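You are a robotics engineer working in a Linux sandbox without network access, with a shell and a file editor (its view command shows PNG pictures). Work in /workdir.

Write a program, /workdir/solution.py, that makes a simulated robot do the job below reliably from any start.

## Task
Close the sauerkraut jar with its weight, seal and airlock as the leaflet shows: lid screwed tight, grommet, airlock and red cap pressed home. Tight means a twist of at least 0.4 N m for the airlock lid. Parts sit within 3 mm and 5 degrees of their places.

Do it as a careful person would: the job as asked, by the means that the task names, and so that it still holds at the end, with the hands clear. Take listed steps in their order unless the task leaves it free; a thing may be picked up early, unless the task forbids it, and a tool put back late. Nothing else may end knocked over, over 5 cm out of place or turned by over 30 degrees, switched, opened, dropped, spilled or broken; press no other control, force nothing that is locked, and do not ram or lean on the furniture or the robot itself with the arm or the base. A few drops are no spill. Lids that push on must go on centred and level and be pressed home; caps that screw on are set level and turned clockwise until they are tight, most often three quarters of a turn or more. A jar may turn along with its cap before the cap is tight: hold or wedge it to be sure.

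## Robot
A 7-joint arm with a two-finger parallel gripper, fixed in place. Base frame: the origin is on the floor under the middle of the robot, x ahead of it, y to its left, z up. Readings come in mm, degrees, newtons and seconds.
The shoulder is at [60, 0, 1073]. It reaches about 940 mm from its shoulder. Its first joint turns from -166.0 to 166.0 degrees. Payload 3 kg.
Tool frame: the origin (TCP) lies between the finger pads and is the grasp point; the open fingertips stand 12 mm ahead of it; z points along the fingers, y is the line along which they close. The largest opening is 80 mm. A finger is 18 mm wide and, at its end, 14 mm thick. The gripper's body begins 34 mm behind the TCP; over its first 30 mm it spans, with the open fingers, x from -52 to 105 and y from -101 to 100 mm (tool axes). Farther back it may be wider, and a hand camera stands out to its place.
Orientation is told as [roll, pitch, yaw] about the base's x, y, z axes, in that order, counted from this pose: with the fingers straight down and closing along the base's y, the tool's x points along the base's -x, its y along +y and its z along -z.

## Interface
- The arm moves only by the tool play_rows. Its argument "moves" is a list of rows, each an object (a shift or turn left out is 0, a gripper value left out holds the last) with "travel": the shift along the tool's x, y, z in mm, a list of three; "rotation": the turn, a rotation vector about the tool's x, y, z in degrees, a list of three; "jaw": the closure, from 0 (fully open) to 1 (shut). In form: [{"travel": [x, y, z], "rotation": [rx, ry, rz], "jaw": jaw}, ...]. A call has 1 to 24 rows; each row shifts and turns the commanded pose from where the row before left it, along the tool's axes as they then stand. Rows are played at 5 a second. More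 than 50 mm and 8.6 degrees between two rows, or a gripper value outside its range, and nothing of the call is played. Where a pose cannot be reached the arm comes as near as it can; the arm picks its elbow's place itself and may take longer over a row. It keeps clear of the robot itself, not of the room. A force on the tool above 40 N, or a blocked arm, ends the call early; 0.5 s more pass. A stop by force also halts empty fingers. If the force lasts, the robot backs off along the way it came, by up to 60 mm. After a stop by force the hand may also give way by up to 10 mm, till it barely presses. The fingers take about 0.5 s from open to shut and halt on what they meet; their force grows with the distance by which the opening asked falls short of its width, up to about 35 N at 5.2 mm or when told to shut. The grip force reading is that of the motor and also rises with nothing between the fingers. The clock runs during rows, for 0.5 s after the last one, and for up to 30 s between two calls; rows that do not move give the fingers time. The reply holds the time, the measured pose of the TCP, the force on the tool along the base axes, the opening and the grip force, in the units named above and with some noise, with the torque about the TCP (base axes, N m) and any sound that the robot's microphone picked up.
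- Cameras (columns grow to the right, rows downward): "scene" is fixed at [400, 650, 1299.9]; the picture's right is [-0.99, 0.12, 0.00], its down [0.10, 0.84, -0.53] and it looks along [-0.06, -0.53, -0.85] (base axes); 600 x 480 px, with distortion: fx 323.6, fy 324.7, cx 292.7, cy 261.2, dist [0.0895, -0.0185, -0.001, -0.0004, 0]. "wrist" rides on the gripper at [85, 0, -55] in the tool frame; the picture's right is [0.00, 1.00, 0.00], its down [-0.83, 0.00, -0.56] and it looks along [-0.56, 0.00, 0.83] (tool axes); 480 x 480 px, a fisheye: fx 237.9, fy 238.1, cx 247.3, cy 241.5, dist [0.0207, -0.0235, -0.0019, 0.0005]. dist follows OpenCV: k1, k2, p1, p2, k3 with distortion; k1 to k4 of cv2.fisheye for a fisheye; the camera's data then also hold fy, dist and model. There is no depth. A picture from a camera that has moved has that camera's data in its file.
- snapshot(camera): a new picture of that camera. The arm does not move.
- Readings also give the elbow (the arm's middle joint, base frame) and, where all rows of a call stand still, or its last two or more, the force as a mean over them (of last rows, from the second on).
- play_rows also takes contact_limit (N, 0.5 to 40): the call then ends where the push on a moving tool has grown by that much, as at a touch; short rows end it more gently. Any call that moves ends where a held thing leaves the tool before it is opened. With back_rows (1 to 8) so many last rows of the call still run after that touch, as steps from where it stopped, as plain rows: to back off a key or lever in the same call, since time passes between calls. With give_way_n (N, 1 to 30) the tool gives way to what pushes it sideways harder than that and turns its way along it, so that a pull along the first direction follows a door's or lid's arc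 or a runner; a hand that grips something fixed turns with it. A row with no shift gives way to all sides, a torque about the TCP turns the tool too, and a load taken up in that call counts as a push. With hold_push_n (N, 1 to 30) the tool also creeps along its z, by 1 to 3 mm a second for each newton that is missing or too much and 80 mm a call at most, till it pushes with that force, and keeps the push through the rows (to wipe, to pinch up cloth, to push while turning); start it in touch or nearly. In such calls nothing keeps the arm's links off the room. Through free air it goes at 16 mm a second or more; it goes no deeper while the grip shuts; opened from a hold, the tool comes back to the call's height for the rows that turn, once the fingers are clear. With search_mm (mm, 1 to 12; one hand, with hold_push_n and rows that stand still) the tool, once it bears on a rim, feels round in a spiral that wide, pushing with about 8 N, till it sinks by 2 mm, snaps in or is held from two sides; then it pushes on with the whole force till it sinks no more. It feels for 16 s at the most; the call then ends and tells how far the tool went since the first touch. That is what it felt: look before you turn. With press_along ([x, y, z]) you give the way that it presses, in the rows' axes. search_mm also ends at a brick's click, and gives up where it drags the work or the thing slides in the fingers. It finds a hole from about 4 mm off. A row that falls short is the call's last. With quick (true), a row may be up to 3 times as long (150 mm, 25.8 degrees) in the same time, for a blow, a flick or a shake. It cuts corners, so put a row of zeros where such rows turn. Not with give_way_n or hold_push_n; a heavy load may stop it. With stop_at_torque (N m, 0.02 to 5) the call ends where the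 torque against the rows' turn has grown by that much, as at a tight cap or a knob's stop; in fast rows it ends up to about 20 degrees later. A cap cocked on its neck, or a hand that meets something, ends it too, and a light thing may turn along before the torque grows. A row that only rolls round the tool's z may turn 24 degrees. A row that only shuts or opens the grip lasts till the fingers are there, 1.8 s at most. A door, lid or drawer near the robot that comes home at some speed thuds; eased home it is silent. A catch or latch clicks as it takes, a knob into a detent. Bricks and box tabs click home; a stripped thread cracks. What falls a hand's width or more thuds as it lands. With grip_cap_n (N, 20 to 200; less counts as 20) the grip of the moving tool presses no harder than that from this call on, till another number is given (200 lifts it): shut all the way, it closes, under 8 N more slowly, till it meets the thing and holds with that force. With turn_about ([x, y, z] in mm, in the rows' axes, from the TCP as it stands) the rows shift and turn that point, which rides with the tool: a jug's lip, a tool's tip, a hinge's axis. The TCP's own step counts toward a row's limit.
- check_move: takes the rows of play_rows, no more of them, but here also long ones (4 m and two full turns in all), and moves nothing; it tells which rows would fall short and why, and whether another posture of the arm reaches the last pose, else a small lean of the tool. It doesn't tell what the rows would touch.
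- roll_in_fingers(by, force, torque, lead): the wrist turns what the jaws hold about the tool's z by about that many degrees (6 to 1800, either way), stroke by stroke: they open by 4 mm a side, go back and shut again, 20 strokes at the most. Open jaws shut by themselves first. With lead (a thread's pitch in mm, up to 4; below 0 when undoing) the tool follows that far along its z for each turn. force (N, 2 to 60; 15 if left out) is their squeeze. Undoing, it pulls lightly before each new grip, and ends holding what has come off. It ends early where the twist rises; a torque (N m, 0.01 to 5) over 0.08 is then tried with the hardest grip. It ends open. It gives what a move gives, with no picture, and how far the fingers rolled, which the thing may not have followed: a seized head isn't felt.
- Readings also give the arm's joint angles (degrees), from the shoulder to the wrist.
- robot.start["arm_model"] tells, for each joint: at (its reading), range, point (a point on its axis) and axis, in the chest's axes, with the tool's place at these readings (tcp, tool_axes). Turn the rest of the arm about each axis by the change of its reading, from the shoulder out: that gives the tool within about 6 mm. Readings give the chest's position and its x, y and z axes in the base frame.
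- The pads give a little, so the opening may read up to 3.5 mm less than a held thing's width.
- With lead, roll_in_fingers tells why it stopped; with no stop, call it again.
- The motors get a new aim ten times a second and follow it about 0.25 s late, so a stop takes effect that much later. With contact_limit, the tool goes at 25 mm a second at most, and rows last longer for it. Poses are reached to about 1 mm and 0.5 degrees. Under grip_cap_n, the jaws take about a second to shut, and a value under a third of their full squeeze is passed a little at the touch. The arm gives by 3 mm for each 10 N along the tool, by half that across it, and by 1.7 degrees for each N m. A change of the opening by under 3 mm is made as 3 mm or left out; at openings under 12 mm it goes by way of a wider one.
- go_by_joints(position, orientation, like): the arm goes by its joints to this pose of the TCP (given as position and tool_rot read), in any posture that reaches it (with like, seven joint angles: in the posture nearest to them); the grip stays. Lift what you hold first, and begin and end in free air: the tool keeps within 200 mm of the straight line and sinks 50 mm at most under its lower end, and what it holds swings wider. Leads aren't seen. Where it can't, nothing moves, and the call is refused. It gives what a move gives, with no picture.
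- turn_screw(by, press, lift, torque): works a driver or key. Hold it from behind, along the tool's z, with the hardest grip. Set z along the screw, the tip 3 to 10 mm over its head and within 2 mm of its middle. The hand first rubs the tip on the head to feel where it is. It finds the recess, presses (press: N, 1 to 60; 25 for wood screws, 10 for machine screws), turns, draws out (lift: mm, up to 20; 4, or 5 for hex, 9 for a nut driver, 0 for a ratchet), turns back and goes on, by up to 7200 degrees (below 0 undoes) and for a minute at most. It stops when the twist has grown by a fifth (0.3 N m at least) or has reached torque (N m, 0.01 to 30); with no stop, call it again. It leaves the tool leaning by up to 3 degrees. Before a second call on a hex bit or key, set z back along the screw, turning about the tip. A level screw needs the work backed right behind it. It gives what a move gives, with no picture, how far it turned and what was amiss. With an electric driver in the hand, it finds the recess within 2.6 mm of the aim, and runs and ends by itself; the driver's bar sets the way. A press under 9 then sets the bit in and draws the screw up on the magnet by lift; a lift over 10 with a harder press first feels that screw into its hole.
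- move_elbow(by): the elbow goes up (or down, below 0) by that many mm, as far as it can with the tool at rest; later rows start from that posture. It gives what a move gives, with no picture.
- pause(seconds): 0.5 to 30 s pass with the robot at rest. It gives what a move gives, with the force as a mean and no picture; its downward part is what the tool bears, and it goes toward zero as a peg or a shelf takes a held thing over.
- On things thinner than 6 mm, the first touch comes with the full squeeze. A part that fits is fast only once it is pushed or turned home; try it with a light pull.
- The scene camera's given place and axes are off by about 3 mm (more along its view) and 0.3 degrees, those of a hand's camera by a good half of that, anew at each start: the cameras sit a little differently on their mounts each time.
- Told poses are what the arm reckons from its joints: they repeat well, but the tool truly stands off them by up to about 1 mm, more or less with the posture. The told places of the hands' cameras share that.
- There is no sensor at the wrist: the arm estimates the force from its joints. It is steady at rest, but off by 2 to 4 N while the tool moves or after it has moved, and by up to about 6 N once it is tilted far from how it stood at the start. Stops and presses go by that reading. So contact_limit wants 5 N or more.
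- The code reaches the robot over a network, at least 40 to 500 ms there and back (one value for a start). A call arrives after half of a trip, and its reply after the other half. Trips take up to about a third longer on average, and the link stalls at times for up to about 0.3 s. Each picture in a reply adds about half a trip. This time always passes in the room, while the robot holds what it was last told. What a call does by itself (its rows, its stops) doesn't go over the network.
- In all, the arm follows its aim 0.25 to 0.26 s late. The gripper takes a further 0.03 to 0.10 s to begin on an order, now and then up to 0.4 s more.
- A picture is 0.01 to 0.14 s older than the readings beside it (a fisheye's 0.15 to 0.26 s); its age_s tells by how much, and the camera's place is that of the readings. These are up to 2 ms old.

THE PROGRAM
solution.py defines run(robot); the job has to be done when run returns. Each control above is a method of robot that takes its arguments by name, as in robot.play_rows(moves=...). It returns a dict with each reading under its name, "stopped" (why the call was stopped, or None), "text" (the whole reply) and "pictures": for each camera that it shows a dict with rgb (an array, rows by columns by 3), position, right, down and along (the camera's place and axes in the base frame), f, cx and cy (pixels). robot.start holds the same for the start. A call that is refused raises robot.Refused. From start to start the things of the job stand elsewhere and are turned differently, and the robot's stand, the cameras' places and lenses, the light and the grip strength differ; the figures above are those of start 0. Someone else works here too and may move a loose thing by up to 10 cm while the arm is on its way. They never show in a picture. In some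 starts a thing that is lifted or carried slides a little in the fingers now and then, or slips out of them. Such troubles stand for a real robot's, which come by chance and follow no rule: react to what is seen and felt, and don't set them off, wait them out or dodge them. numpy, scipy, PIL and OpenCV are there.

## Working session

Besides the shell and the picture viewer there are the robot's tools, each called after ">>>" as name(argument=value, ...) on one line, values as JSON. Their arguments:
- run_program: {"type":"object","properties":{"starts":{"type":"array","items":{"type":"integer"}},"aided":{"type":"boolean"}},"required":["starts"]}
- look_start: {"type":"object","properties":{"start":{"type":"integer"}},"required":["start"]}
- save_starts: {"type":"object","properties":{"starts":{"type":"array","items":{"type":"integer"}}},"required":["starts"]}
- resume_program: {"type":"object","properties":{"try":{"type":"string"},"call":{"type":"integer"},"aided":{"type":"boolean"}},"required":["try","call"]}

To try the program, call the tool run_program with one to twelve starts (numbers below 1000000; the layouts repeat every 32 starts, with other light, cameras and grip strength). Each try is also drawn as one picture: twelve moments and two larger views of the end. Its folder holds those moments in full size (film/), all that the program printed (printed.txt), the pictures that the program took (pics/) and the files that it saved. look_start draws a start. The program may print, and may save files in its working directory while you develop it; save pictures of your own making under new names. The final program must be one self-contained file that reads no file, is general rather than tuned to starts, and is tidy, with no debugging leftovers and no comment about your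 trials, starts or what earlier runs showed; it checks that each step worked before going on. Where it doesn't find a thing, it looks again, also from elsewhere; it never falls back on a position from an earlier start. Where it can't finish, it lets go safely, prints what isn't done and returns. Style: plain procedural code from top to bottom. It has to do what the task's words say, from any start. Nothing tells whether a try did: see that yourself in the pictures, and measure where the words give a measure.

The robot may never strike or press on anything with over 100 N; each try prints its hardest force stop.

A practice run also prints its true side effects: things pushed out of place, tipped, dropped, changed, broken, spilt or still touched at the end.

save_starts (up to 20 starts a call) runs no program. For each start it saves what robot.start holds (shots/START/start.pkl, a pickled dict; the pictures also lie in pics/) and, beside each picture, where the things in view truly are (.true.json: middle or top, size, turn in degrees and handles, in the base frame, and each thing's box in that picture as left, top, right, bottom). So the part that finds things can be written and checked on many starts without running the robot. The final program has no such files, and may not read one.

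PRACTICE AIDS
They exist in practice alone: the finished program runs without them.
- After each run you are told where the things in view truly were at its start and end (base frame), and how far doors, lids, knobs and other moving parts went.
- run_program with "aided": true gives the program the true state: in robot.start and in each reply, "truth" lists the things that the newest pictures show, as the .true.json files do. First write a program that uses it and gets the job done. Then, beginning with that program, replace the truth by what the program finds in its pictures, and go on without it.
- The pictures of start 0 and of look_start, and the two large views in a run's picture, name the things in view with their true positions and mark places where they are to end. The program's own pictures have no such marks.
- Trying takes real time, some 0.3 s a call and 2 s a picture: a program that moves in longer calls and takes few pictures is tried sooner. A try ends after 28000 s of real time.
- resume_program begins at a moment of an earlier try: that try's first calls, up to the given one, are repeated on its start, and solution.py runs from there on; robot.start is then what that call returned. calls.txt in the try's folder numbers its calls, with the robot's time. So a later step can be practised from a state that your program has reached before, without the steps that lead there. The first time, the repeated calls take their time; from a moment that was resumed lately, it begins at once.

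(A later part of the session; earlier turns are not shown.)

```bash
cd /workdir && ls && wc -l p1_base.py p2_plan.py p3_vision.py p4_steps.py solution.py && cat p1_base.py p2_plan.py
```

```text
build.sh
cache.py
cam.py
data.py
dev.py
dev0.py
edit.py
ex0.py
ex1.py
ex2.py
ex3.py
ex4.py
ex5.py
ex6.py
ex7.py
ex8.py
ex9.py
ex_state.py
final.py
kin0.py
lg.sh
lib0.py
log.py
mkres.py
mont.py
off.py
offp.py
offv.py
p1_base.py
p2_plan.py
p3_vision.py
p4_steps.py
pics
res.sh
rl.sh
runs
shots
show.py
snaps.py
solution.py
start0
stat1.py
stat2.py
t1.py
t10.py
t11.py
t2.py
t20.py
t21.py
t22.py
t23.py
t24.py
t3.py
t30.py
t31.py
t32.py
t33.py
t34.py
t35.py
t36.py
t37.py
t38.py
t39.py
t4.py
t40.py
t41.py
t42.py
t43.py
t5.py
t50.py
t51.py
t52.py
t53.py
t54.py
t55.py
t56.py
t57.py
t58.py
t59.py
t6.py
t60.py
t61.py
t62.py
t63.py
t64.py
t65.py
t66.py
t67.py
t68.py
t7.py
t70.py
t71.py
t72.py
t73.py
t74.py
t75.py
t8.py
t9.py
tmp
   147 p1_base.py
   276 p2_plan.py
   386 p3_vision.py
   628 p4_steps.py
  1437 solution.py
  2874 total
"""Close the sauerkraut jar: weight, seal, lid, grommet, airlock body, float, cap.

Lengths are in mm, angles in degrees, forces in N; positions are in the base frame.
"""
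from itertools import product
from types import SimpleNamespace

import cv2
import numpy as np
from scipy.spatial.transform import Rotation

TABLE = 740.0
TRAVEL = 1100.0
REACH = 940.0
UP = np.array([0.0, 0.0, 1.0])
TOOL_DOWN = np.diag([-1.0, 1.0, -1.0])
MAP_CORNER, MAP_CELL, MAP_SIZE = np.array([-500.0, -700.0]), 4.0, 475
RIM = 176.0

# Each part as coaxial tubes: outer radius, bottom, top, inner radius.
SHAPES = {
    "weight": [(35, 0, 12, 0), (10.5, 12, 36, 0)],
    "seal": [(36, 0, 10, 33), (41.5, 10, 13, 33)],
    "lid": [(46.5, 0, 20, 0), (25, 20, 37, 0)],
    "grommet": [(7, 0, 9, 0), (12, 9, 19, 0)],
    "body": [(4, 0, 20, 0), (11, 20, 23, 0), (17, 23, 84, 0)],
    "float": [(11, 0, 50, 0)],
    "cap": [(20, 0, 13, 0)],
}
# Where the fingertips go, measured from the part's foot, and the opening at which they hold it.
GRIPS = {"weight": (24, 21.5), "seal": (3, 7.5), "lid": (22.5, 49), "grommet": (10.5, 22.5),
         "body": (44, 33), "float": (38.5, 21), "cap": (1.5, 38.5)}
# The height above the table at which each part's foot belongs.
SEATS = {"weight": 126.0, "seal": 166.0, "lid": 162.5, "grommet": 191.5, "body": 192.0, "float": 218.0, "cap": 266.5}
# The height of the foot when the part is let go, how far off that may be, and the height of its opening's rim.
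RESTS = {"weight": (126, 25, 176), "seal": (172, 8, 176), "lid": (171.5, 4, 180), "grommet": (191.5, 4, 199.5),
         "body": (193.7, 3.7, 210.5), "float": (237.5, 15, 276), "cap": (267, 4.5, 276)}
# When a part counts as put on: the least score, and how far aside, how high and how tilted it may be.
LEEWAY = {"weight": (0.35, 3, 8, 8), "seal": (0.45, 3, 4, 5), "lid": (0.45, 4, 14, 7), "grommet": (0.4, 3, 9, 12),
          "body": (0.3, 5, 8, 10), "float": (0.4, 5, 8, 10), "cap": (0.4, 4, 9, 15)}
# The tilts at which a part can rest. Cups show the same outline either way up.
TILTS = {"weight": [0, 90, 140, 180], "seal": [0, 95, 180], "lid": [0], "grommet": [0, 58, 90, 180],
         "body": [90, 180], "float": [0, 90], "cap": [0, 90]}
CUPS = ["float", "cap"]
PUSH_FITS = ["grommet", "body", "cap"]

now = SimpleNamespace(robot=None, reply=None, held=None, gripped=None, snaps=0)
arm = SimpleNamespace()
dice = np.random.default_rng(0)
camera = SimpleNamespace(mount=None, cream=None, error=np.zeros(6))
room = SimpleNamespace(parts={}, jar=None, jar_yaw=0.0, fitted=[], maps=[], cloth=None)


class Trouble(Exception):
    """A step went wrong in a way that another attempt may put right."""


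# ---------------------------------------------------------------- geometry

def unit(v):
    return v / np.linalg.norm(v, axis=-1, keepdims=True)


def turn(axis, degrees):
    return Rotation.from_rotvec(np.radians(degrees) * np.asarray(axis, float)).as_matrix()


def heading(degrees):
    return turn(UP, degrees)[..., 0]


def azimuth(v):
    return np.degrees(np.arctan2(v[1], v[0]))


def angle_between(a, b):
    return np.degrees(np.arccos(np.clip(a @ b, -1, 1)))


def least_turn(a, b):
    """The smallest rotation that takes direction a to direction b."""
    return Rotation.align_vectors([b], [a])[0].as_matrix()


def pose(foot, axis=UP):
    return SimpleNamespace(foot=np.array(foot, float), axis=np.array(axis, float))


def columns(rows):
    return [np.array(column) for column in zip(*rows)]


def length(name):
    return SHAPES[name][-1][2]


def middle(name, part):
    return part.foot + length(name) / 2 * part.axis


def seat(name):
    return pose(room.jar + SEATS[name] * UP)


def tool_axes(yaw, lean=0.0):
    """Fingers down, camera looking toward yaw; a positive lean points the fingers that way too."""
    return turn(UP, yaw) @ turn([0, 1, 0], -lean) @ TOOL_DOWN


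# ---------------------------------------------------------------- moving

def act(call, **arguments):
    """Call the robot. A push fit snaps as it takes and pops as it lets go, so the sounds tell how many hold."""
    now.reply = getattr(now.robot, call)(**arguments)
    heard = now.reply.get("heard") or ""
    now.snaps += heard.count("snap") - heard.count("pop")
    return now.reply


def tool_pose():
    told = Rotation.from_euler("xyz", now.reply["tool_rot"], degrees=True).as_matrix()
    return np.array(now.reply["position"], float), told @ TOOL_DOWN


def move(goal, axes=None, step=40.0, **limits):
    """Go straight to a pose. Returns why the arm stopped early, or None."""
    place, old = tool_pose()
    spin = Rotation.from_matrix(old.T @ (old if axes is None else axes)).as_rotvec(degrees=True)
    count = int(np.ceil(max(1, np.linalg.norm(goal - place) / step, np.linalg.norm(spin) / 8)))
    rows = []
    for k in range(count):
        row_axes = old @ Rotation.from_rotvec(spin * k / count, degrees=True).as_matrix()
        rows.append({"travel": (row_axes.T @ (goal - place) / count).tolist(),
                     "rotation": (spin / count).tolist()})
    for k in range(0, count, 24):
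        if act("play_rows", moves=rows[k:k + 24], **limits)["stopped"]:
            return now.reply["stopped"]
    return None


def rise(height, **limits):
    return move(tool_pose()[0] + height * UP, **limits)


def set_jaws(opening, **limits):
    act("play_rows", moves=[{"jaw": float(np.clip(1 - opening / 80, 0, 1))}], **limits)
    return now.reply["opening"]


# ---------------------------------------------------------------- the arm's model

def learn_arm(start):
    """Keep the joint axes, and cover the arm's links with balls that include a safety margin."""
    model, chest = start["arm_model"], np.array(start["chest position"])
    arm.at = np.array(model["at"])
    arm.low, arm.high = np.array(model["range"]).T
    arm.points, arm.axes = np.array(model["point"]) + chest, unit(np.array(model["axis"]))
    arm.tcp, arm.tool = np.array(model["tcp"]) + chest, np.array(model["tool_axes"]).T
    elbow, wrist, flange = arm.points[[3, 4, 6]]
    forearm, hinge, spindle = arm.axes[4:]
    out = unit(np.cross(spindle, np.cross(flange - wrist, spindle)))
    balls = [(3, elbow + 50 * side * arm.axes[3], 60) for side in (-1, 1)]
    balls += [(4, wrist - back * forearm + side * hinge, radius) for back, side, radius in (
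        (310, 0, 60), (250, 0, 58), (200, 20, 54), (160, 55, 42), (115, 80, 36), (60, 85, 42),
        (0, 80, 52), (0, 40, 52))]
    balls += [(5, wrist + far * out + down * spindle, 49) for far, down in (
        (0, 0), (45, 0), (88, -30), (88, 15), (88, 55))]
    arm.balls = [(link, centre, radius + 10) for link, centre, radius in balls]


def hand_balls(opening):
    """Rows of x, y, z, radius in the tool frame, margins included; the fingers come first."""
    balls = [(x, side * (opening / 2 + out), z, radius) for side in (-1, 1) for x, out, z, radius in (
        (-6, 3.5, 9, 3.5), (6, 3.5, 9, 3.5), (-6, 10.5, 9, 3.5), (6, 10.5, 9, 3.5),
        (-3, 7, 1, 7.5), (3, 7, 1, 7.5), (0, 8, -10, 10.5), (0, 14, -24, 14))]
    balls += [(0, y, -54, 25) for y in range(-81, 82, 27)]
    balls += [(0, y, -76, 36) for y in range(-70, 71, 35)]
    balls += [(-40, y, z, 17) for y in (-14, 14) for z in (-54, -80)]
    balls += [(93, 0, -65, 29), (55, 0, -88, 17), (0, 0, -120, 52), (0, -62, -122, 36), (0, 70, -112, 30)]
    return np.array(balls, float)


def forward(joints):
    """Tool poses, and each link's motion since the start, for rows of joint angles."""
    axes, shift, links = np.tile(np.eye(3), (len(joints), 1, 1)), np.zeros((len(joints), 3)), []
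    for j in range(7):
        step = turn(arm.axes[j], joints[:, j, None] - arm.at[j])
        shift = shift + np.einsum("nij,nj->ni", axes, arm.points[j] - step @ arm.points[j])
        axes = axes @ step
        links.append((axes, shift))
    return axes @ arm.tcp + shift, axes @ arm.tool, links


def inverse(places, axes, joints, rounds):
    """The nearest joint angles that give these poses, and the errors that remain."""
    for _ in range(rounds):
        at, facing, links = forward(joints)
        error = np.hstack([places - at, 200 * Rotation.from_matrix(axes @ facing.swapaxes(1, 2)).as_rotvec()])
        jacobian = np.zeros((len(joints), 6, 7))
        for j, (link_axes, shift) in enumerate(links):
            line = link_axes @ arm.axes[j]
            jacobian[:, :3, j] = np.cross(line, at - link_axes @ arm.points[j] - shift)
            jacobian[:, 3:, j] = 200 * line
        pull = np.linalg.solve(jacobian @ jacobian.swapaxes(1, 2) + 100 * np.eye(6), error[..., None])
        change = np.degrees(jacobian.swapaxes(1, 2) @ pull)[..., 0]
        change /= np.maximum(1, abs(change).max(axis=1, keepdims=True) / 25)
        joints = np.clip(joints + change, arm.low + 3, arm.high - 3)
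    return joints, np.linalg.norm(error, axis=1)


# ---------------------------------------------------------------- keeping clear

def solid(foot, axes, outer, low, high, inner=0, half=(0, 0)):
    """A tube, or with half sizes a box with round corners, along the third of its axes."""
    return foot, axes, outer, low, high, inner, np.array(half)


def solids_of(name, part):
    return [solid(part.foot, least_turn(UP, part.axis), *tube) for tube in SHAPES[name]]


def stack_top():
    return max([RIM] + [SEATS[name] + length(name) for name in room.fitted])


def obstacles(without=None, loose=True):
    """The parts, the jar and its holder."""
    parts = {**(room.parts if loose else {}), **{name: seat(name) for name in room.fitted}}
    solids = [piece for name, part in parts.items() if name != without for piece in solids_of(name, part)]
    if room.jar is not None:
        axes = turn(UP, room.jar_yaw)
        solids += [solid(room.jar, axes, 0, 0, 8, half=(71, 84)), solid(room.jar, axes, 0, 0, 41, half=(62, 62)),
                   solid(room.jar, axes, 26, 0, 135, half=(19, 19)), solid(room.jar, axes, 54, 135, 150, 38),
                   solid(room.jar, axes, 43, 150, RIM, 38)]
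    return solids


def gaps(points, solids, floor=TABLE):
    """Distances from points to the table, to these solids and to all that is on the map."""
    gap = points[..., 2] - floor
    for foot, axes, outer, low, high, inner, half in solids:
        local = (points - foot) @ axes
        radius = np.hypot(*np.moveaxis(np.maximum(abs(local[..., :2]) - half, 0), -1, 0))
        aside = np.maximum(radius - outer, inner - radius)
        beyond = np.maximum(low - local[..., 2], local[..., 2] - high)
        gap = np.minimum(gap, np.hypot(np.maximum(aside, 0), np.maximum(beyond, 0)))
    for distances, height, lean in room.maps:
        level = np.minimum(points[..., 2:] - TABLE, height)
        aside = distances[cell_of(points - level * lean)] / np.sqrt(1 + lean @ lean)
        gap = np.minimum(gap, np.hypot(aside, points[..., 2] - TABLE - level[..., 0]))
    return gap


def hand_gap(places, axes, balls, solids):
    """The least room that the hand has at each pose. The fingers need less of it than the rest."""
    points = places[:, None] + balls[:, :3] @ axes.swapaxes(1, 2)
    points[:, :16] += UP
    gap = gaps(points, solids) - balls[:, 3]
    gap[:, :16] *= np.where(gap[:, :16] > 0, 6, 1)
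    return gap.min(axis=1)


def descents(places, axes, balls, solids, hover, ways):
    """For each pose, where to hover before it, and the least room that the hand has on its way down."""
    rises, rooms = [hover * (0 * places + UP if way == "plumb" else -axes[:, :, 2]) for way in ways], []
    for rise in rises:
        path = [share * rise for share in np.linspace(0, 1, 10)] + [rise + up * UP for up in range(8, 240, 8)]
        rooms.append(np.min([hand_gap(places + shift, axes, balls, solids) for shift in path], axis=0))
    slanted = rooms[-1] > rooms[0] + 2
    return places + np.where(slanted[:, None], rises[-1], rises[0]), np.where(slanted, rooms[-1], rooms[0])


def wrist_gap(places, axes, solids):
    """A quick estimate of the room, or else the reach, that the wrist has to spare at each pose."""
    along, flange = axes[:, :, 2], places - 207 * axes[:, :, 2]
    wrist = flange + 88 * unit(np.cross(along, np.cross(arm.points[0] - flange, along)))
    return np.minimum(gaps(wrist, solids) - 59, 717 - np.linalg.norm(wrist - arm.points[0], axis=1))


def arm_gap(joints, balls, solids):
    places, axes, links = forward(joints)
    points = np.stack([links[link][0] @ centre + links[link][1] for link, centre, _ in arm.balls], axis=1)
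    gap = gaps(points, solids) - [radius for _, _, radius in arm.balls]
    return np.minimum(gap.min(axis=1), hand_gap(places, axes, balls, solids))


def follow(joints, places, axes, balls, solids, steps):
    """Try straight moves on the model: the joints at their ends, and the least room on the way."""
    first, facing, _ = forward(joints)
    spin = Rotation.from_matrix(axes @ facing.swapaxes(1, 2)).as_rotvec()
    least = np.where(np.linalg.norm(spin, axis=1) > np.radians(165), -100, np.inf)
    for share in np.arange(1, steps + 1) / steps:
        before = joints
        joints, error = inverse(first + share * (places - first),
                                Rotation.from_rotvec(share * spin).as_matrix() @ facing, joints, 4)
        failed = (error > 2) | (abs(joints - before).max(axis=1) > 35) | (joints[:, 3] < 28)
        least = np.minimum(least, np.where(failed, -100, arm_gap(joints, balls, solids)))
    return joints, least


def overhead(places, axes):
    """Places at travelling height over these, drawn in toward the shoulder as far as the reach needs."""
    high = np.column_stack([places[:, :2], np.maximum(places[:, 2], TRAVEL)])
    wrist = high - 207 * axes[:, :, 2] - arm.points[0]
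    flat = np.linalg.norm(wrist[:, :2], axis=1)
    most = np.sqrt(np.maximum(765 ** 2 - wrist[:, 2] ** 2, 1))
    high[:, :2] -= unit(wrist[:, :2]) * np.maximum(flat - most, 0)[:, None]
    return high


def tightness(gap):
    return 40 * np.exp(-np.maximum(gap, 0) / 8)


def best_few(costs, gap, count):
    order = np.argsort(costs + tightness(gap))
    return order[gap[order] > 0][:count]


def plan(poses, balls, solids, hover, ways=("plumb", "slanted"), most=70):
    """Routes from overhead down to poses given as (place, axes, cost), the best route first.

    Each pose is tried from the present posture, and from postures with the elbow swung aside.
    """
    if not poses:
        return []
    places, axes, costs = columns(poses)
    rough = costs + 3 * np.maximum(15 - wrist_gap(places, axes, solids), 0)
    hovers, room_left = places.copy(), hand_gap(places, axes, balls, solids)
    order = best_few(rough, room_left, 4 * most)
    if len(order):
        hovers[order], room_left[order] = descents(places[order], axes[order], balls, solids, hover, ways)
        order = order[best_few(rough[order], room_left[order], most)]
    if not len(order):
        return []
    present = np.array(now.reply["joint angles"])
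    high = overhead(hovers[order], axes[order])
    direct, direct_gap = follow(np.tile(present, (len(order), 1)), high, axes[order], balls, solids, 14)
    swings = np.repeat([0, -35, 35, -70, 70], len(order))
    index = np.tile(order, 5)
    bearing = azimuth((places[index] - arm.points[0]).T)
    roll = (bearing - azimuth(axes[index, :, 1].T) + 90 + 225) % 360 - 225
    seeds = np.column_stack([bearing - 0.6 * swings, 0 * swings + 35, swings, 0 * swings + 90,
                             -0.6 * swings, 0 * swings + 55, roll])
    swung, error = inverse(np.tile(high, (5, 1)), axes[index], seeds, 25)
    swung_gap = np.where(error < 2, np.inf, -100)
    for share in np.linspace(0.1, 1, 8):
        between = present + share * (swung - present)
        sagging = forward(between)[0][:, 2] < min(TRAVEL, tool_pose()[0][2]) - 15
        swung_gap = np.minimum(swung_gap, np.where(sagging, -100, arm_gap(between, balls, solids)))
    index = np.concatenate([order, index])
    top, least = np.vstack([direct, swung]), np.concatenate([direct_gap, swung_gap])
    by_joints = np.arange(len(top)) >= len(order)
    joints, gap = follow(top, hovers[index], axes[index], balls, solids, 10)
    joints, last_gap = follow(joints, places[index], axes[index], balls, solids, 3)
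    least = np.min([least, gap, last_gap, room_left[index]], axis=0)
    slack = np.minimum(joints - arm.low, arm.high - joints).min(axis=1)
    total = (costs[index] + tightness(least) + 20 * np.exp(-slack / 10) + 4 * by_joints
             + 15 * np.exp(-(joints[:, 3] - 28) / 12) + 0.01 * abs(top - present).sum(axis=1)
             + 0.2 * np.maximum(abs(top[:, 2]) - 30, 0))
    return [SimpleNamespace(choice=index[k], place=places[index[k]], axes=axes[index[k]], hover=hovers[index[k]],
                            posture=top[k] if by_joints[k] else None, joints=joints[k], gap=least[k], cost=total[k])
            for k in np.argsort(total) if least[k] > 0]


def travel(goal, axes=None, **options):
    """Move through what should be free air. Returns whether the arm got there."""
    stopped = move(goal, axes, **options)
    if stopped:
        raise Trouble(stopped)
    return np.linalg.norm(tool_pose()[0] - goal) < 5


def go_overhead():
    place, axes = tool_pose()
    if place[2] < TABLE + stack_top() + 40:
        travel(place + 40 * UP, step=15)
    if place[2] < TRAVEL - 5:
        travel(overhead(tool_pose()[0][None], axes[None])[0])


def swing_to(place, axes, posture):
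    angles = Rotation.from_matrix(axes @ TOOL_DOWN).as_euler("xyz", degrees=True)
    try:
        act("go_by_joints", position=place.tolist(), orientation=angles.tolist(), like=posture.tolist())
    except now.robot.Refused:
        return False
    if now.reply["stopped"]:
        raise Trouble(now.reply["stopped"])
    return True


def take_posture(joints):
    places, axes, _ = forward(np.array([joints], float))
    return swing_to(places[0], axes[0], np.array(joints, float))


def come_to_front():
    """Bring round a hand that starts behind the shoulder. If the camera's mast is in the way, pass inside it."""
    x, y, _ = tool_pose()[0] - arm.points[0]
    side = np.sign(y)
    ready = [70 * side, -15, 0, 125, 0, 70, 0]
    if x < 0 and not take_posture(ready):
        away = np.add(now.reply["joint angles"], [35 * side, 0, 0, 0, 0, 0, 0])
        folded = [[bearing * side, -60, 0, 110, 0, 130, 0] for bearing in (160, 70)]
        if not all(take_posture(joints) for joints in (away, *folded, ready)):
            raise Trouble("the arm cannot get round the camera's mast")


def take_route(routes):
    """Travel to the hovering place of the first of these routes that the arm manages."""
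    for route in routes[:1] + [route for route in routes[1:] if route.posture is not None][:8]:
        high = overhead(route.hover[None], route.axes[None])[0]
        arrived = travel(high, route.axes) if route.posture is None else swing_to(high, route.axes, route.posture)
        if arrived and travel(route.hover, route.axes, step=40 if route.gap > 12 else 12):
            return route
        go_overhead()
    raise Trouble("there is no clear way")


def go_to(poses, opening, hover=1.0, without=None, way="plumb"):
    go_overhead()
    return take_route(plan(poses, hand_balls(opening), obstacles(without), hover, [way]))
```

```bash
cd /workdir && cat p4_steps.py | head -420
```

```text
# ---------------------------------------------------------------- looking around

def jar_bearing():
    return azimuth(room.jar - arm.points[0])


def look_from(bearing, distance, yaw, height=TRAVEL):
    """Take a picture from high up; bearing and distance count from the shoulder."""
    place = arm.points[0] * [1, 1, 0] + distance * heading(bearing) + height * UP
    go_to([(place - back * heading(bearing), tool_axes(bearing + yaw + side), back / 4 + abs(side) / 2)
           for back in (0, 50, 100) for side in (0, -30, 30)], 80)
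    return snapshot()


def sweep_for_jar():
    views = []
    for bearings, distance in (([-30, 10, 50, 90], 480), ([-60, -15, 30, 75, 110], 620)):
        if azimuth(tool_pose()[0]) > 30:
            bearings.reverse()
        views += [look_from(bearing, distance, 0, 1150) for bearing in bearings]
        balance(views)
        room.jar = find_jar(views)
        if room.jar is not None:
            return views
    raise Trouble("the jar is nowhere to be seen")


def circle_jar():
    """Calibrate the camera and measure the jar's place, from four sides."""
    bearing = jar_bearing()
    go_to([(room.jar + (RIM + 120) * UP, tool_axes(bearing), 0)], 80)
    for yaws in ((-90, 0, 90, 180), (180, 90, 0, -90)):
        views = []
        for yaw in yaws:
            travel(room.jar + (RIM + 60) * UP, tool_axes(bearing + yaw))
            views.append(snapshot())
        calibrate(views)
        rim = fit("jar", pose(room.jar), views, (20, 20, 0.5, 0, 0, 0), 25)
        rim = fit("jar", rim, views, (5, 5, 4, 0, 0, 0), 4)
        room.jar = np.array([*rim.foot[:2], TABLE])
        if rim.score > 0.22:
            # The cloth's pattern leaves the scale open; the jar's height settles it.
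            stretch = RIM / (RIM + rim.foot[2] - TABLE) - 1
            camera.error[:3] += stretch * (views[0].eye - room.jar) @ views[0].axes
            return views
    raise Trouble("the jar's rim is not where it should be")


def survey():
    """Find the jar, and map the parts and all else on the table."""
    set_jaws(80)
    come_to_front()
    views = sweep_for_jar() + circle_jar()
    views += [look_from(jar_bearing() + side, 700, 180 - side) for side in (-22, 0, 22)]
    for view in views:
        aim(view)
    map_room(views)
    room.parts = find_parts(list(SHAPES), views)


def look_at(spot, line=0 * UP):
    """Take close pictures of a spot from two sides, if possible along a line."""
    go_overhead()
    set_jaws(80)
    views = []
    for _ in range(2):
        poses = []
        for height, lean, yaw in product((110, 160, 220, 290), (0, 15, -15, 30), range(0, 360, 30)):
            axes = tool_axes(yaw, lean)
            place = spot - height * axes[:, 2]
            eye = place + axes @ camera.mount
            if spot[2] < TABLE + 100 and behind_jar(eye, spot + 20 * unit(room.jar - spot), stack_top()):
                continue
            alike = sum(np.exp(-angle_between(unit(eye - spot), unit(view.eye - spot)) / 30) for view in views)
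            poses.append((place, axes, height / 8 + abs(lean) / 4 + 50 * alike - 40 * abs(unit(eye - spot) @ line)))
        go_to(poses, 80)
        views.append(snapshot())
    return views


def loose_parts():
    return [name for name in SHAPES if name not in room.fitted]


def over_jar(point):
    return np.linalg.norm((point - room.jar)[:2]) < 55 and point[2] > TABLE + 100


def see_on_jar(name):
    """The part's pose if it shows at or near its seat, else None. The jar's place follows what is fixed to it."""
    views = look_at(middle(name, seat(name)))
    shown, tip = ("float's top", 0) if name == "float" else (name, 3)
    part = fit(shown, seat(name), views, (6, 6, 8, 2 * tip, 2 * tip, 0), 12)
    part = fit(shown, part, views, (3, 3, 3, tip, tip, 0), 4)
    if part.score < LEEWAY[name][0]:
        return None
    if name in ("seal", "lid", "grommet", "body") and in_place(name, part):
        room.jar[:2] = fit(name, seat(name), views, (3, 3, 5, 0, 0, 0), 6).foot[:2]
    return part


def see_on_table(name, spot):
    """The part's pose if close pictures show it at or near this spot, else None."""
    for _ in range(3):
        views = look_at(spot)
        found = find_parts(loose_parts(), views, np.linalg.norm(map_points(0) - spot, axis=-1) < 170)
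        room.parts.update({other: part for other, part in found.items()
                           if part.score > 0.6 and np.linalg.norm(middle(other, part) - spot) < 120})
        part = found.get(name)
        if part is None or part.score < (0.2 if name == "weight" else 0.33):
            return None
        shift, spot = np.linalg.norm(middle(name, part) - spot), middle(name, part)
        if shift < 45 and name in CUPS:
            return open_end_as_foot(name, part, views if part.axis[2] > 0.7 else look_at(spot, part.axis))
        if shift < 45:
            return part
    return None


def locate(name):
    """Measure a part from close by. Where it is not as expected, search the table and the top of the jar."""
    for distance, yaw in ((700, 150), (450, 0), (600, -80), (None, None)):
        if name in room.parts:
            spot = middle(name, room.parts.pop(name))
            part = see_on_jar(name) if over_jar(spot) else see_on_table(name, spot)
            if part is not None:
                room.parts[name] = part
                return part
        if distance is not None:
            views = [look_from(jar_bearing() + side, distance, yaw) for side in (-40, -14, 14, 40)]
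            part = find_parts([name], views).get(name)
            room.parts[name] = part if part is not None and part.score > 0.25 else seat(name)
    room.parts.pop(name, None)
    raise Trouble(f"the {name} is nowhere to be seen")


def in_place(name, part):
    _, aside, above, tilt = LEEWAY[name]
    offset = middle(name, part) - middle(name, seat(name))
    return np.linalg.norm(offset[:2]) < aside and -8 < offset[2] < above and angle_between(part.axis, UP) < tilt


# ---------------------------------------------------------------- picking up

def clear_of_table(places, axes, opening, floor):
    """Raise grips until the open fingers clear the floor. Also returns how far the pads then reach below the aim."""
    lift = np.maximum(floor + abs(axes[..., 2, :]) @ [9, opening / 2 + 14, 12] - places[..., 2], 0)
    return places + lift[..., None] * UP, abs(axes[..., 2, :]) @ [9, 0, 12] - lift


def grips(name, part, opening, shifts):
    """Poses for taking a part from which it can also be put on, with costs.

    A lean is the angle between the fingers and the part's axis; a shift moves the pads sideways on the part.
    """
    frame = turn(UP, azimuth(part.axis)) @ turn([0, 1, 0], angle_between(part.axis, UP))
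    most = {"weight": 25, "seal": 40, "lid": 40, "body": 90}.get(name, 60)
    poses = []
    for lean, yaw, shift in product(np.arange(-90, 91, 7.5), range(0, 360, 15), shifts):
        own = tool_axes(yaw, lean)
        axes = frame @ own
        slant, slope = angle_between(axes[:, 2], -UP), abs(axes[2, 1])
        if abs(lean) > most or slant > 50 or slope > 0.3:
            continue
        offset = (GRIPS[name][0] + abs(own[2]) @ [9, 0, 12]) * UP + (37 * own[:, 1] if name == "seal" else 0)
        place = part.foot + frame @ offset + shift * unit(np.cross(UP, axes[:, 1]))
        place, depth = clear_of_table(place, axes, opening, TABLE + 1.5)
        if depth > 4:
            poses.append((place, axes, 0.5 * abs(lean) + 0.01 * slant ** 2 + 40 * slope + 8 * (shift != 0)))
    if not poses:
        return []
    places, axes, costs = columns(poses)
    later = hand_gap(room.jar + (RESTS[name][0] + 3) * UP + (places - part.foot) @ frame, frame.T @ axes,
                     hand_balls(GRIPS[name][1]), obstacles(name, loose=False))
    return [(places[k], axes[k], costs[k] + 20 * np.exp(-later[k] / 5)) for k in np.flatnonzero(later > 0)]


def wrong_tilt(name, uprightness):
    """How far a part is from the way it lies best: the body flat, all others upright."""
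    return abs(np.degrees(np.arccos(np.clip(uprightness, -1, 1))) - 90 * (name == "body"))


def tilt_left(name, part, places, axes):
    """For each grip, how near the hand can bring the part to its best tilt with the part on the table."""
    balls, left = hand_balls(80), []
    for lean in range(-90, 91, 5):
        up = tool_axes(0, lean)[2]
        height = (axes @ up * places).sum(axis=1) - lowest(name, part, axes @ up)
        lacking = (balls[:, 3] - balls[:, :3] @ up).max() - height
        left.append(wrong_tilt(name, axes @ up @ part.axis) + np.maximum(lacking, 0))
    return np.min(left, axis=0)


def bulk_width(name, part):
    """The seal is taken by its wall, unless it has to be turned over: then a finger inside would hook it."""
    return {"weight": 69, "seal": 72 if part.axis[2] < -0.7 else GRIPS["seal"][1]}.get(name, GRIPS[name][1])


def rough_grips(name, part, opening, shifts):
    """Random poses for taking a part by its bulk, only to set it down better."""
    width = bulk_width(name, part)
    spans = [180, 55, 15, max(min(width / 5, 8), 2 * max(shifts))]
    yaw, lean, roll, shift = dice.uniform(-1, 1, (4, 20000, 1)) * np.reshape(spans, (4, 1, 1))
    axes = tool_axes(yaw, lean) @ turn([1, 0, 0], roll)
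    across, along = axes[:, :, 1], axes[:, :, 2]
    bulk = part.foot + np.mean(max(OUTLINES[name])[1:3]) * part.axis
    places = bulk + 37 * (width < 10) * across + shift * np.cross(UP, across)
    floor = GRIPS["lid"][0] if name == "lid" else 4.5 if width > 70 else 1.5
    places, depth = clear_of_table(places, axes, opening, TABLE + floor)
    too_deep = np.maximum((along * places).sum(axis=1) - lowest(name, part, along) - 30, 0)
    places -= too_deep[:, None] * along
    askew = abs(across @ part.axis) * (0.2 if name == "grommet" else 1)
    costs = 3 * np.maximum(tilt_left(name, part, places, axes), 10) + 0.3 * angle_between(along, -part.axis)
    costs += 3 * too_deep + 8 * np.maximum(6 - depth, 0) + 100 * askew + 2 * abs(roll[:, 0]) + 1.5 * abs(shift[:, 0])
    return [(places[k], axes[k], costs[k]) for k in np.flatnonzero(askew < 0.2)]


def ways_to_grip(name, part, kind):
    """Routes to a kind of grip on the part, each with the opening that it allows; the best first."""
    width = bulk_width(name, part) if kind is rough_grips else GRIPS[name][1]
    shift, found = 14 if name == "body" else 4, []
    for opening, shifts, extra in ((min(width + 18, 80), [0], 0), (width + 7, [0, -shift, shift], 15)):
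        for route in plan(kind(name, part, opening, shifts), hand_balls(opening), obstacles(name), 45):
            route.opening, route.width, route.cost = opening, width, route.cost + extra
            found.append(route)
        if found and found[0].gap > 6:
            break
    return sorted(found, key=lambda route: route.cost)


def slides(name, part):
    """Shifts over the cloth, with costs, that would give the hand more room to grip a part."""
    solids, opening = obstacles(name), GRIPS[name][1] + 18
    takes = grips(name, part, opening, [0])
    if not takes:
        opening = min(bulk_width(name, part) + 18, 80)
        takes = sorted(rough_grips(name, part, opening, [0]), key=lambda take: take[2])[:200]
    if not takes or over_jar(middle(name, part)):
        return []
    places, axes, _ = columns(takes)
    core = np.array([[*(part.foot + end * part.axis), radius] for radius, *ends, _ in SHAPES[name] for end in ends])
    rolling = 30 * (name in ("body", "float") and part.axis[2] < 0.5)
    found = []
    for side, far in product(range(0, 360, 15), (25, 50, 80, 120, 160)):
        path = np.linspace(0, far, 9)[:, None] * heading(azimuth(part.axis) + side)
        beside = (gaps(core[:, :3] + path[:, None], solids, -np.inf) - core[:, 3]).min(axis=1)
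        if beside.min() > min(beside[0], 0) - 3 and room.cloth[cell_of(middle(name, part) + path[-1])]:
            there = np.minimum(hand_gap(places + path[-1], axes, hand_balls(opening), solids),
                               wrist_gap(places + path[-1], axes, solids))
            cramped = max(25 - np.sort(there)[-4:].mean(), 0)
            found.append((path[-1], far / 8 + 2.5 * cramped + rolling * abs(heading(side)[1])))
    return found


def touches(name, part, ways, opening):
    """Random poses from which a finger can move a part these ways: behind it, or on top of a flat one."""
    count, centre = len(ways), middle(name, part)
    axes = tool_axes(dice.uniform(0, 360, (count, 1)), dice.uniform(-45, 45, (count, 1)))
    finger = abs(np.einsum("ni,nij->nj", ways, axes)) @ [9, 7 if opening else 14, 0]
    tips = centre + (lowest(name, part, ways) - ways @ centre - finger - 8)[:, None] * ways
    tips[:, 2] = dice.uniform(lowest(name, part) + 3, centre[2] + 1, count).clip(max=lowest(name, part) + 12)
    radius, _, top, _ = dice.choice(SHAPES[name], count).T
    spokes = (radius - 8)[:, None] * dice.permutation(ways)
    # A finger near the leading edge would tip the part up.
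    steady = (spokes * ways).sum(axis=1) + top < SHAPES[name][0][0]
    drags = steady & (radius >= 20) & (part.axis[2] > 0.95) & (dice.random(count) < 0.6)
    tops = part.foot + (top + 3)[:, None] * UP + spokes
    tips = np.where(drags[:, None], tops, tips) + 9 * abs(axes[:, 2, :1]) * UP
    side = dice.choice([-1, 1], (count, 1)) * (opening / 2 + 7 if opening else 0)
    return tips - 12 * axes[:, :, 2] + side * axes[:, :, 1], axes, drags


def ways_to_shove(name, part):
    """Routes to the part, each with a stroke that then slides it to a roomier place; the best first."""
    solids, found, options = obstacles(name), [], slides(name, part)
    for opening in (0, 80) if options else ():
        shifts, costs = columns([options[k] for k in dice.integers(len(options), size=12000)])
        places, axes, drags = touches(name, part, unit(shifts), opening)
        balls = hand_balls(opening)
        least = np.min([hand_gap(places + share * shifts, axes, balls, solids) for share in (0, 0.5, 1)], axis=0)
        costs += 25 * drags + opening / 8 + 60 * (1 + axes[:, 2, 2]) + tightness(least)
        free = np.flatnonzero(least > 0)
        routes = plan([(places[k], axes[k], costs[k]) for k in free], balls, obstacles(), 45, most=200)
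        for route in routes:
            route.shift, route.drags, route.opening = shifts[free[route.choice]], drags[free[route.choice]], opening
        if routes:
            joints, ends, axes = columns([(route.joints, route.place + route.shift, route.axes) for route in routes])
            found += [route for route, gap in zip(routes, follow(joints, ends, axes, balls, solids, 10)[1]) if gap > 0]
    return sorted(found, key=lambda route: route.cost)


def approach(name, route):
    move(route.place, route.axes, step=5, contact_limit=7)
    if np.linalg.norm(tool_pose()[0] - route.place) > 4:
        travel(route.hover, step=10)
        raise Trouble(f"the fingers met something on their way to the {name}")


def shove(name, part):
    """Slide a part that cannot be gripped where it lies."""
    route = take_route(ways_to_shove(name, part))
    set_jaws(route.opening)
    approach(name, route)
    if route.drags:
        rise(-7, step=2, contact_limit=6)
        move(tool_pose()[0] + route.shift, step=5, hold_push_n=6, press_along=(-route.axes[2]).tolist())
    else:
        move(route.place + route.shift + 8 * unit(route.shift), step=5, contact_limit=10)
    room.parts[name] = pose(part.foot + (tool_pose()[0] - route.place) * [1, 1, 0], part.axis)
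    if not route.drags:
        move(tool_pose()[0] - 5 * unit(route.shift), step=5)
    travel(tool_pose()[0] + route.hover - route.place, step=5, contact_limit=8)


def in_room(held):
    place, axes = tool_pose()
    return pose(place + axes @ held.foot, axes @ held.axis)


def in_hand(part):
    place, axes = tool_pose()
    return pose((part.foot - place) @ axes, part.axis @ axes)


def holding():
    return now.held is not None and now.reply["opening"] > 0.6


def carry(name, goal, axes=None, **options):
    travel(goal, axes, **options)
    if not holding():
        raise Trouble(f"the {name} slipped out of the fingers")


def see_held(name, guess):
    """How a picture shows the part in the fingers, or None. The body is too clear to show there."""
    if name == "body":
        return None
    slack = (3, 1, 4, 5, 5, 0) if name == "seal" else (1.2, 0, 5, 0, 3, 0)
    seen = fit(name, in_room(guess), [snapshot()], slack, 9, tool_pose()[1])
    return in_hand(seen) if seen.score > 0.4 else None


def watch_for_slide(name):
    """Compare the held part with how it should look, and allow for any slide."""
    gripped, before = now.gripped
    seen = see_held(name, gripped)
    if seen is None or before is None:
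        return
    slide, tip = middle(name, seen) - middle(name, before), least_turn(before.axis, seen.axis)
    if name == "seal" or np.linalg.norm(slide) > 2 or angle_between(before.axis, seen.axis) > 3:
        axis = tip @ gripped.axis
        now.held = pose(middle(name, gripped) + slide - length(name) / 2 * axis, axis)


def pick(name, part, routes):
    route = take_route(routes)
    set_jaws(route.opening)
    seen = fit(name, part, [snapshot()], (2, 2, 0.3, 0, 0, 3))
    if seen.score < 0.25 or np.linalg.norm(middle(name, seen) - middle(name, part)) > 4:
        raise Trouble(f"the {name} has moved")
    approach(name, route)
    squash = {"grommet": 13, "seal": 0.87 * route.width}.get(name, 4)
    if not -squash < set_jaws(0) - route.width < 3:
        set_jaws(route.opening)
        travel(route.hover, step=10)
        raise Trouble(f"the fingers missed the {name}")
    now.held = in_hand(part)
    if name != "seal":
        axis = unit(now.held.axis * [1, 0, 1])
        now.held = pose((middle(name, now.held) - length(name) / 2 * axis) * [1, 0, 1], axis)
    now.gripped = now.held, now.held if name == "seal" else see_held(name, now.held)
    carry(name, route.hover, step=8)


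def let_go(name, opening, way_out):
    set_jaws(opening)
    room.parts[name], now.held = in_room(now.held), None
    travel(tool_pose()[0] + way_out, step=10)


def put_down(name):
    """Set the held part on a free patch of the table, as nearly upright as the hand allows; the body is laid flat."""
    spots = map_points(0)[::8, ::8][cv2.erode(np.uint8(room.cloth), disc(60))[::8, ::8] > 0]
    costs = abs(np.linalg.norm(spots[:, :2], axis=1) - 620) / 8 + np.linalg.norm(spots - room.jar, axis=1) / 20
    costs += 200 * np.exp(-gaps(spots, obstacles(name), floor=-np.inf) / 50)
    poses = []
    for yaw, lean in product(range(0, 360, 30), range(-90, 91, 5)):
        axes = tool_axes(yaw, lean)
        part = pose(axes @ now.held.foot, axes @ now.held.axis)
        place = -middle(name, part) * [1, 1, 0] - lowest(name, part) * UP
        poses += [(spots[k] + place + drop * UP, axes, costs[k] + 5 * wrong_tilt(name, part.axis[2]) + 5 * drop)
                  for k in np.argsort(costs)[:8] for drop in (3, 7, 12)]
    route = go_to(poses, 80, 75, name, "slanted")
    carry(name, route.place + 3 * UP, step=10)
    rise(-6, step=2, contact_limit=6)
    let_go(name, 30 if now.reply["opening"] < 10 else 80, route.hover - route.place)


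# ---------------------------------------------------------------- putting on

def tool_for(height, axes):
    """The tool's pose, near these axes, that holds the part upright over the jar with its foot at this height."""
    axes = least_turn(axes @ now.held.axis, UP) @ axes
    return room.jar + height * UP - axes @ now.held.foot, axes


def push(force, **options):
    """Press straight down with this force."""
    act("play_rows", moves=[{}] * 8, hold_push_n=force, press_along=(-tool_pose()[1][2]).tolist(), **options)


def held_height():
    return in_room(now.held).foot[2] - TABLE


def put_on(name):
    """Bring the held part over the jar, lower it into its opening and let go."""
```

```bash
cd /workdir && sed -n 420,640p p4_steps.py; cat build.sh; cat ex9.py; cat res.sh
```

```text
    """Bring the held part over the jar, lower it into its opening and let go."""
    rest, slack, rim = RESTS[name]
    go_overhead()
    upright = tool_for(0, tool_pose()[1])[1]
    poses = [(*tool_for(rest + 3, turn(UP, yaw) @ upright), 0) for yaw in range(0, 360, 15)]
    go_to(poses, now.reply["opening"], rim + 25 - rest, name)
    watch_for_slide(name)
    for height in (rim + 14, rim + 9):
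        carry(name, *tool_for(height, tool_pose()[1]), step=10)
    act("pause", seconds=0.5)
    move(*tool_for(rest - 6, tool_pose()[1]), step=2, contact_limit=6)
    if holding() and held_height() > rest + slack:
        push(28 if name == "grommet" else 8, search_mm=5)
        if name != "grommet":
            rise(min(0, rest - 6 - held_height()), step=2, contact_limit=6)
    if not holding():
        raise Trouble(f"the {name} slipped out of the fingers")
    if abs(held_height() - rest) > slack and not snapped(name):
        raise Trouble(f"the {name} did not go in")
    let_go(name, GRIPS[name][1] + {"weight": 6, "seal": 10}.get(name, 15), 30 * UP)


def snapped(name):
    return name in PUSH_FITS and now.snaps > PUSH_FITS.index(name)


def press_home(name):
    """Press on a push fit with the fingertips until it and all below it have snapped."""
    opening = 18 if name == "body" else 0
    home = room.jar + (SEATS[name] + length(name) + 12) * UP
    route = go_to([(home + 3 * UP, tool_axes(yaw), 0) for yaw in range(0, 360, 30)], opening, 20, name)
    set_jaws(opening)
    for aside, extra in (((0, 0), 0), ((1, -1), 2), ((-1, 1), 3), ((-1, -1), 3)):
        travel(home + [*aside, 12], route.axes, step=10)
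        rise(-16, step=2, contact_limit=6)
        for force in (12, 18, 24, 30):
            if not snapped(name):
                push(force, give_way_n=1)
        for _ in range(extra):
            if not snapped(name):
                rise(-1.2)
        height = tool_pose()[0][2] - home[2]
        push(2, give_way_n=1)
        rise(10, step=3)
        if snapped(name):
            return
    if abs(height) > 2:
        raise Trouble(f"the {name} does not go home")
    print(f"The {name} is down on its seat, but no snap was heard")
    now.snaps = PUSH_FITS.index(name) + 1


def walk_float(part):
    """With a fingertip on the float's top, swivel it toward the middle about one edge of its foot."""
    inward = unit((room.jar - part.foot) * [1, 1, 0])
    top = room.jar + (SEATS["float"] + length("float") + 12) * UP - 2 * inward
    poses = [(top + 12 * UP - 15 * axes[:, 1], axes, 0) for axes in map(tool_axes, range(0, 360, 30))]
    route = go_to(poses, 16, 10, "float")
    set_jaws(16)
    travel(route.place, route.axes)
    rise(-16, step=2, contact_limit=5)
    if abs(tool_pose()[0][2] - top[2]) < 3:
        edge = np.cross(UP, inward) @ route.axes
        push(5)
        act("play_rows", moves=[{"travel": edge.tolist()}] + [{"rotation": [0, 0, -2.5]}] * 8,
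            hold_push_n=5, turn_about=(9 * edge + [0, 15, 0]).tolist())
    rise(17, step=3)


def centre_float(part):
    """The float drops the last bit and may bounce aside."""
    for _ in range(6):
        if part is None or np.linalg.norm((part.foot - room.jar)[:2]) < 1.3:
            break
        walk_float(part)
        part = see_on_jar("float")
    return part


def twist():
    return -now.reply["torque"][2]


def turn_lid():
    """One clockwise stroke. Returns the greatest twist that the lid has taken."""
    free, most = twist(), 0
    set_jaws(0)
    if abs(now.reply["opening"] - GRIPS["lid"][1]) > 4:
        raise Trouble("the fingers missed the lid")
    rows = int(min(now.reply["joints allow a turn about the tool's z of"][0] - 30, 240) // 10)
    if act("play_rows", moves=[{"rotation": [0, 0, 10]}] * rows, hold_push_n=5, stop_at_torque=0.3)["stopped"]:
        for _ in range(24):
            act("play_rows", moves=[{"rotation": [0, 0, 1.0 if most < 0.55 else 0.6]}])
            most = max(most, abs(twist() - free))
            if most > 0.8:
                break
    return most


def screw_lid(lid):
    """Turn the lid, stroke by stroke, until it is tight."""
    opening, height = GRIPS["lid"][1] + 16, lid.foot[2] + GRIPS["lid"][0] + 12
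    yaws = [jar_bearing() + yaw for yaw in (180, 150, 120)]
    go_to([(room.jar + (height - TABLE) * UP, tool_axes(yaw), 5 * k) for k, yaw in enumerate(yaws)], opening, 30, "lid")
    set_jaws(opening)
    firm = 0
    for _ in range(8):
        move(np.array([*room.jar[:2], height]), tool_axes(azimuth(-tool_pose()[1][:, 0])), step=5, contact_limit=7)
        most = turn_lid()
        height = tool_pose()[0][2]
        set_jaws(opening)
        travel(tool_pose()[0] + 25 * UP, step=10)
        firm += most > 0.6
        if most > 0.8 or firm > 1:
            print(f"lid: tight at {most:.2f} N m")
            return
        back = -now.reply["joints allow a turn about the tool's z of"][1] - 25
        act("play_rows", moves=[{"rotation": [0, 0, -20]}] * int(np.clip(back // 20, 1, 13)))
    raise Trouble("the lid does not get tight")


# ---------------------------------------------------------------- the job

def fasten(name, part):
    """Screw or press a part home, and see that it has come down to its seat."""
    if name == "lid":
        screw_lid(part)
    elif not snapped(name):
        press_home(name)
    part = see_on_jar(name)
    if part is not None and part.foot[2] > seat(name).foot[2] + 5:
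        raise Trouble(f"the {name} stands too high")
    return part


def report(name, part):
    if part is None:
        print(f"{name}: put on, but not made out afterwards")
    else:
        offset = np.linalg.norm(middle(name, part) - middle(name, seat(name)))
        print(f"{name}: seen {offset:.1f} mm from its place")


def back_off(name):
    """After trouble, empty the hand safely and draw it back."""
    for _ in range(2):
        try:
            act("pause", seconds=1)
            if holding():
                put_down(name)
            elif now.held is not None:
                lost = middle(name, in_room(now.held))
                room.parts[name] = seat(name) if over_jar(lost) else pose([*lost[:2], TABLE])
                now.held = None
                set_jaws(GRIPS[name][1] + 6)
            go_overhead()
            return
        except (Trouble, now.robot.Refused) as trouble:
            print(f"While backing off: {trouble}")


def assemble(name):
    """Look, act and look again until the part is on the jar and fast. Returns whether it is."""
    misses = 0
    for _ in range(12):
        try:
            if holding():
                put_on(name)
            part = seat(name) if snapped(name) else locate(name)
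            if in_place(name, part):
                if name == "lid" or name in PUSH_FITS:
                    part = fasten(name, part)
                elif name == "float":
                    part = centre_float(part)
                report(name, part)
                return True
            go_overhead()
            misses += 1
            for kind, finish in [(grips, put_on), (rough_grips, put_down)][max((misses - 1) % 4 - 1, 0):]:
                routes = ways_to_grip(name, part, kind)
                if routes:
                    pick(name, part, routes)
                    misses = 0
                    finish(name)
                    break
            else:
                shove(name, part)
        except (Trouble, now.robot.Refused) as trouble:
            print(f"Trouble with the {name}: {trouble}")
            back_off(name)
    return False


def run(robot):
    now.robot, now.reply = robot, robot.start
    learn_arm(robot.start)
    place, axes = tool_pose()
    camera.mount = (robot.start["pictures"]["wrist"]["position"] - place) @ axes
    try:
        survey()
        for name in SHAPES:
            if not assemble(name):
                break
            room.fitted.append(name)
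            room.parts.pop(name, None)
        go_overhead()
    except (Trouble, robot.Refused) as trouble:
        print(f"Stopped: {trouble}")
    print(f"Not done: {', '.join(loose_parts())}" if loose_parts() else "The jar is closed")
cd /workdir; cat p1_base.py p2_plan.py p3_vision.py p4_steps.py > final.py
if [ "$1" = final ]; then cp final.py solution.py; else cat final.py log.py $1 > solution.py; fi; python -c "import solution"


np.set_printoptions(precision=1,suppress=True,linewidth=200)
def T(n='weight'):
    for cam in('wrist','scene'):
        r=now.robot.snapshot(camera=cam)
        for t in r.get('truth',[]):
            if t['name'].endswith('kraut jar'): room.jar=np.array([*t['centre'][:2],TABLE])
        for t in r.get('truth',[]):
            if t['name'].endswith(n): return np.array(t['centre']),t['tilt']
    return None,None
def st(tag):
    r=now.reply; c,t=T(); p,a=tool_pose()
    print(tag,'tip',p+12*a[:,2]-room.jar,'F',np.array(r['ft_force']),(r['stopped'] or '')[11:35],None if c is None else c-room.jar,t)
def tip_to(r,h,axes,**k): return move(room.jar+r*heading(0)+h*UP-12*axes[:,2],axes,**k)
def run(robot):
    now.robot,now.reply=robot,robot.start; learn_arm(robot.start); T(); st('start')
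    axes=tool_axes(0,0)
    tip_to(-45,209,axes); tip_to(-45,178.5,axes,step=5,contact_limit=6)
    tip_to(-26,178.5,axes,step=2,contact_limit=6); st('touch')
    for th in (40,50,60,70,80,90,100,110,120):
        c,s=np.cos(np.radians(th)),np.sin(np.radians(th))
        a=tool_pose()[1]
        move(tool_pose()[0]+7*np.array([s,0,c]),step=1,hold_push_n=4,press_along=(np.array([c,0,-s])@a).tolist()); st(th)
    rise(40,step=10); st('up')
python mkres.py 047_start171:93+140:flipseal 039_start180:356:grommet:full 039_start173:303:grommet:full 037_start161:135:cap 037_start172:309:cap 037_start180:344:cap 037_start183:341:cap 051_start169:343+37:weight 037_start183:490:weight 037_start180:251:grommet 037_start161:225:lid 037_start172:355:lid 037_start169:207:lid >/dev/null && sh build.sh ex6.py
```

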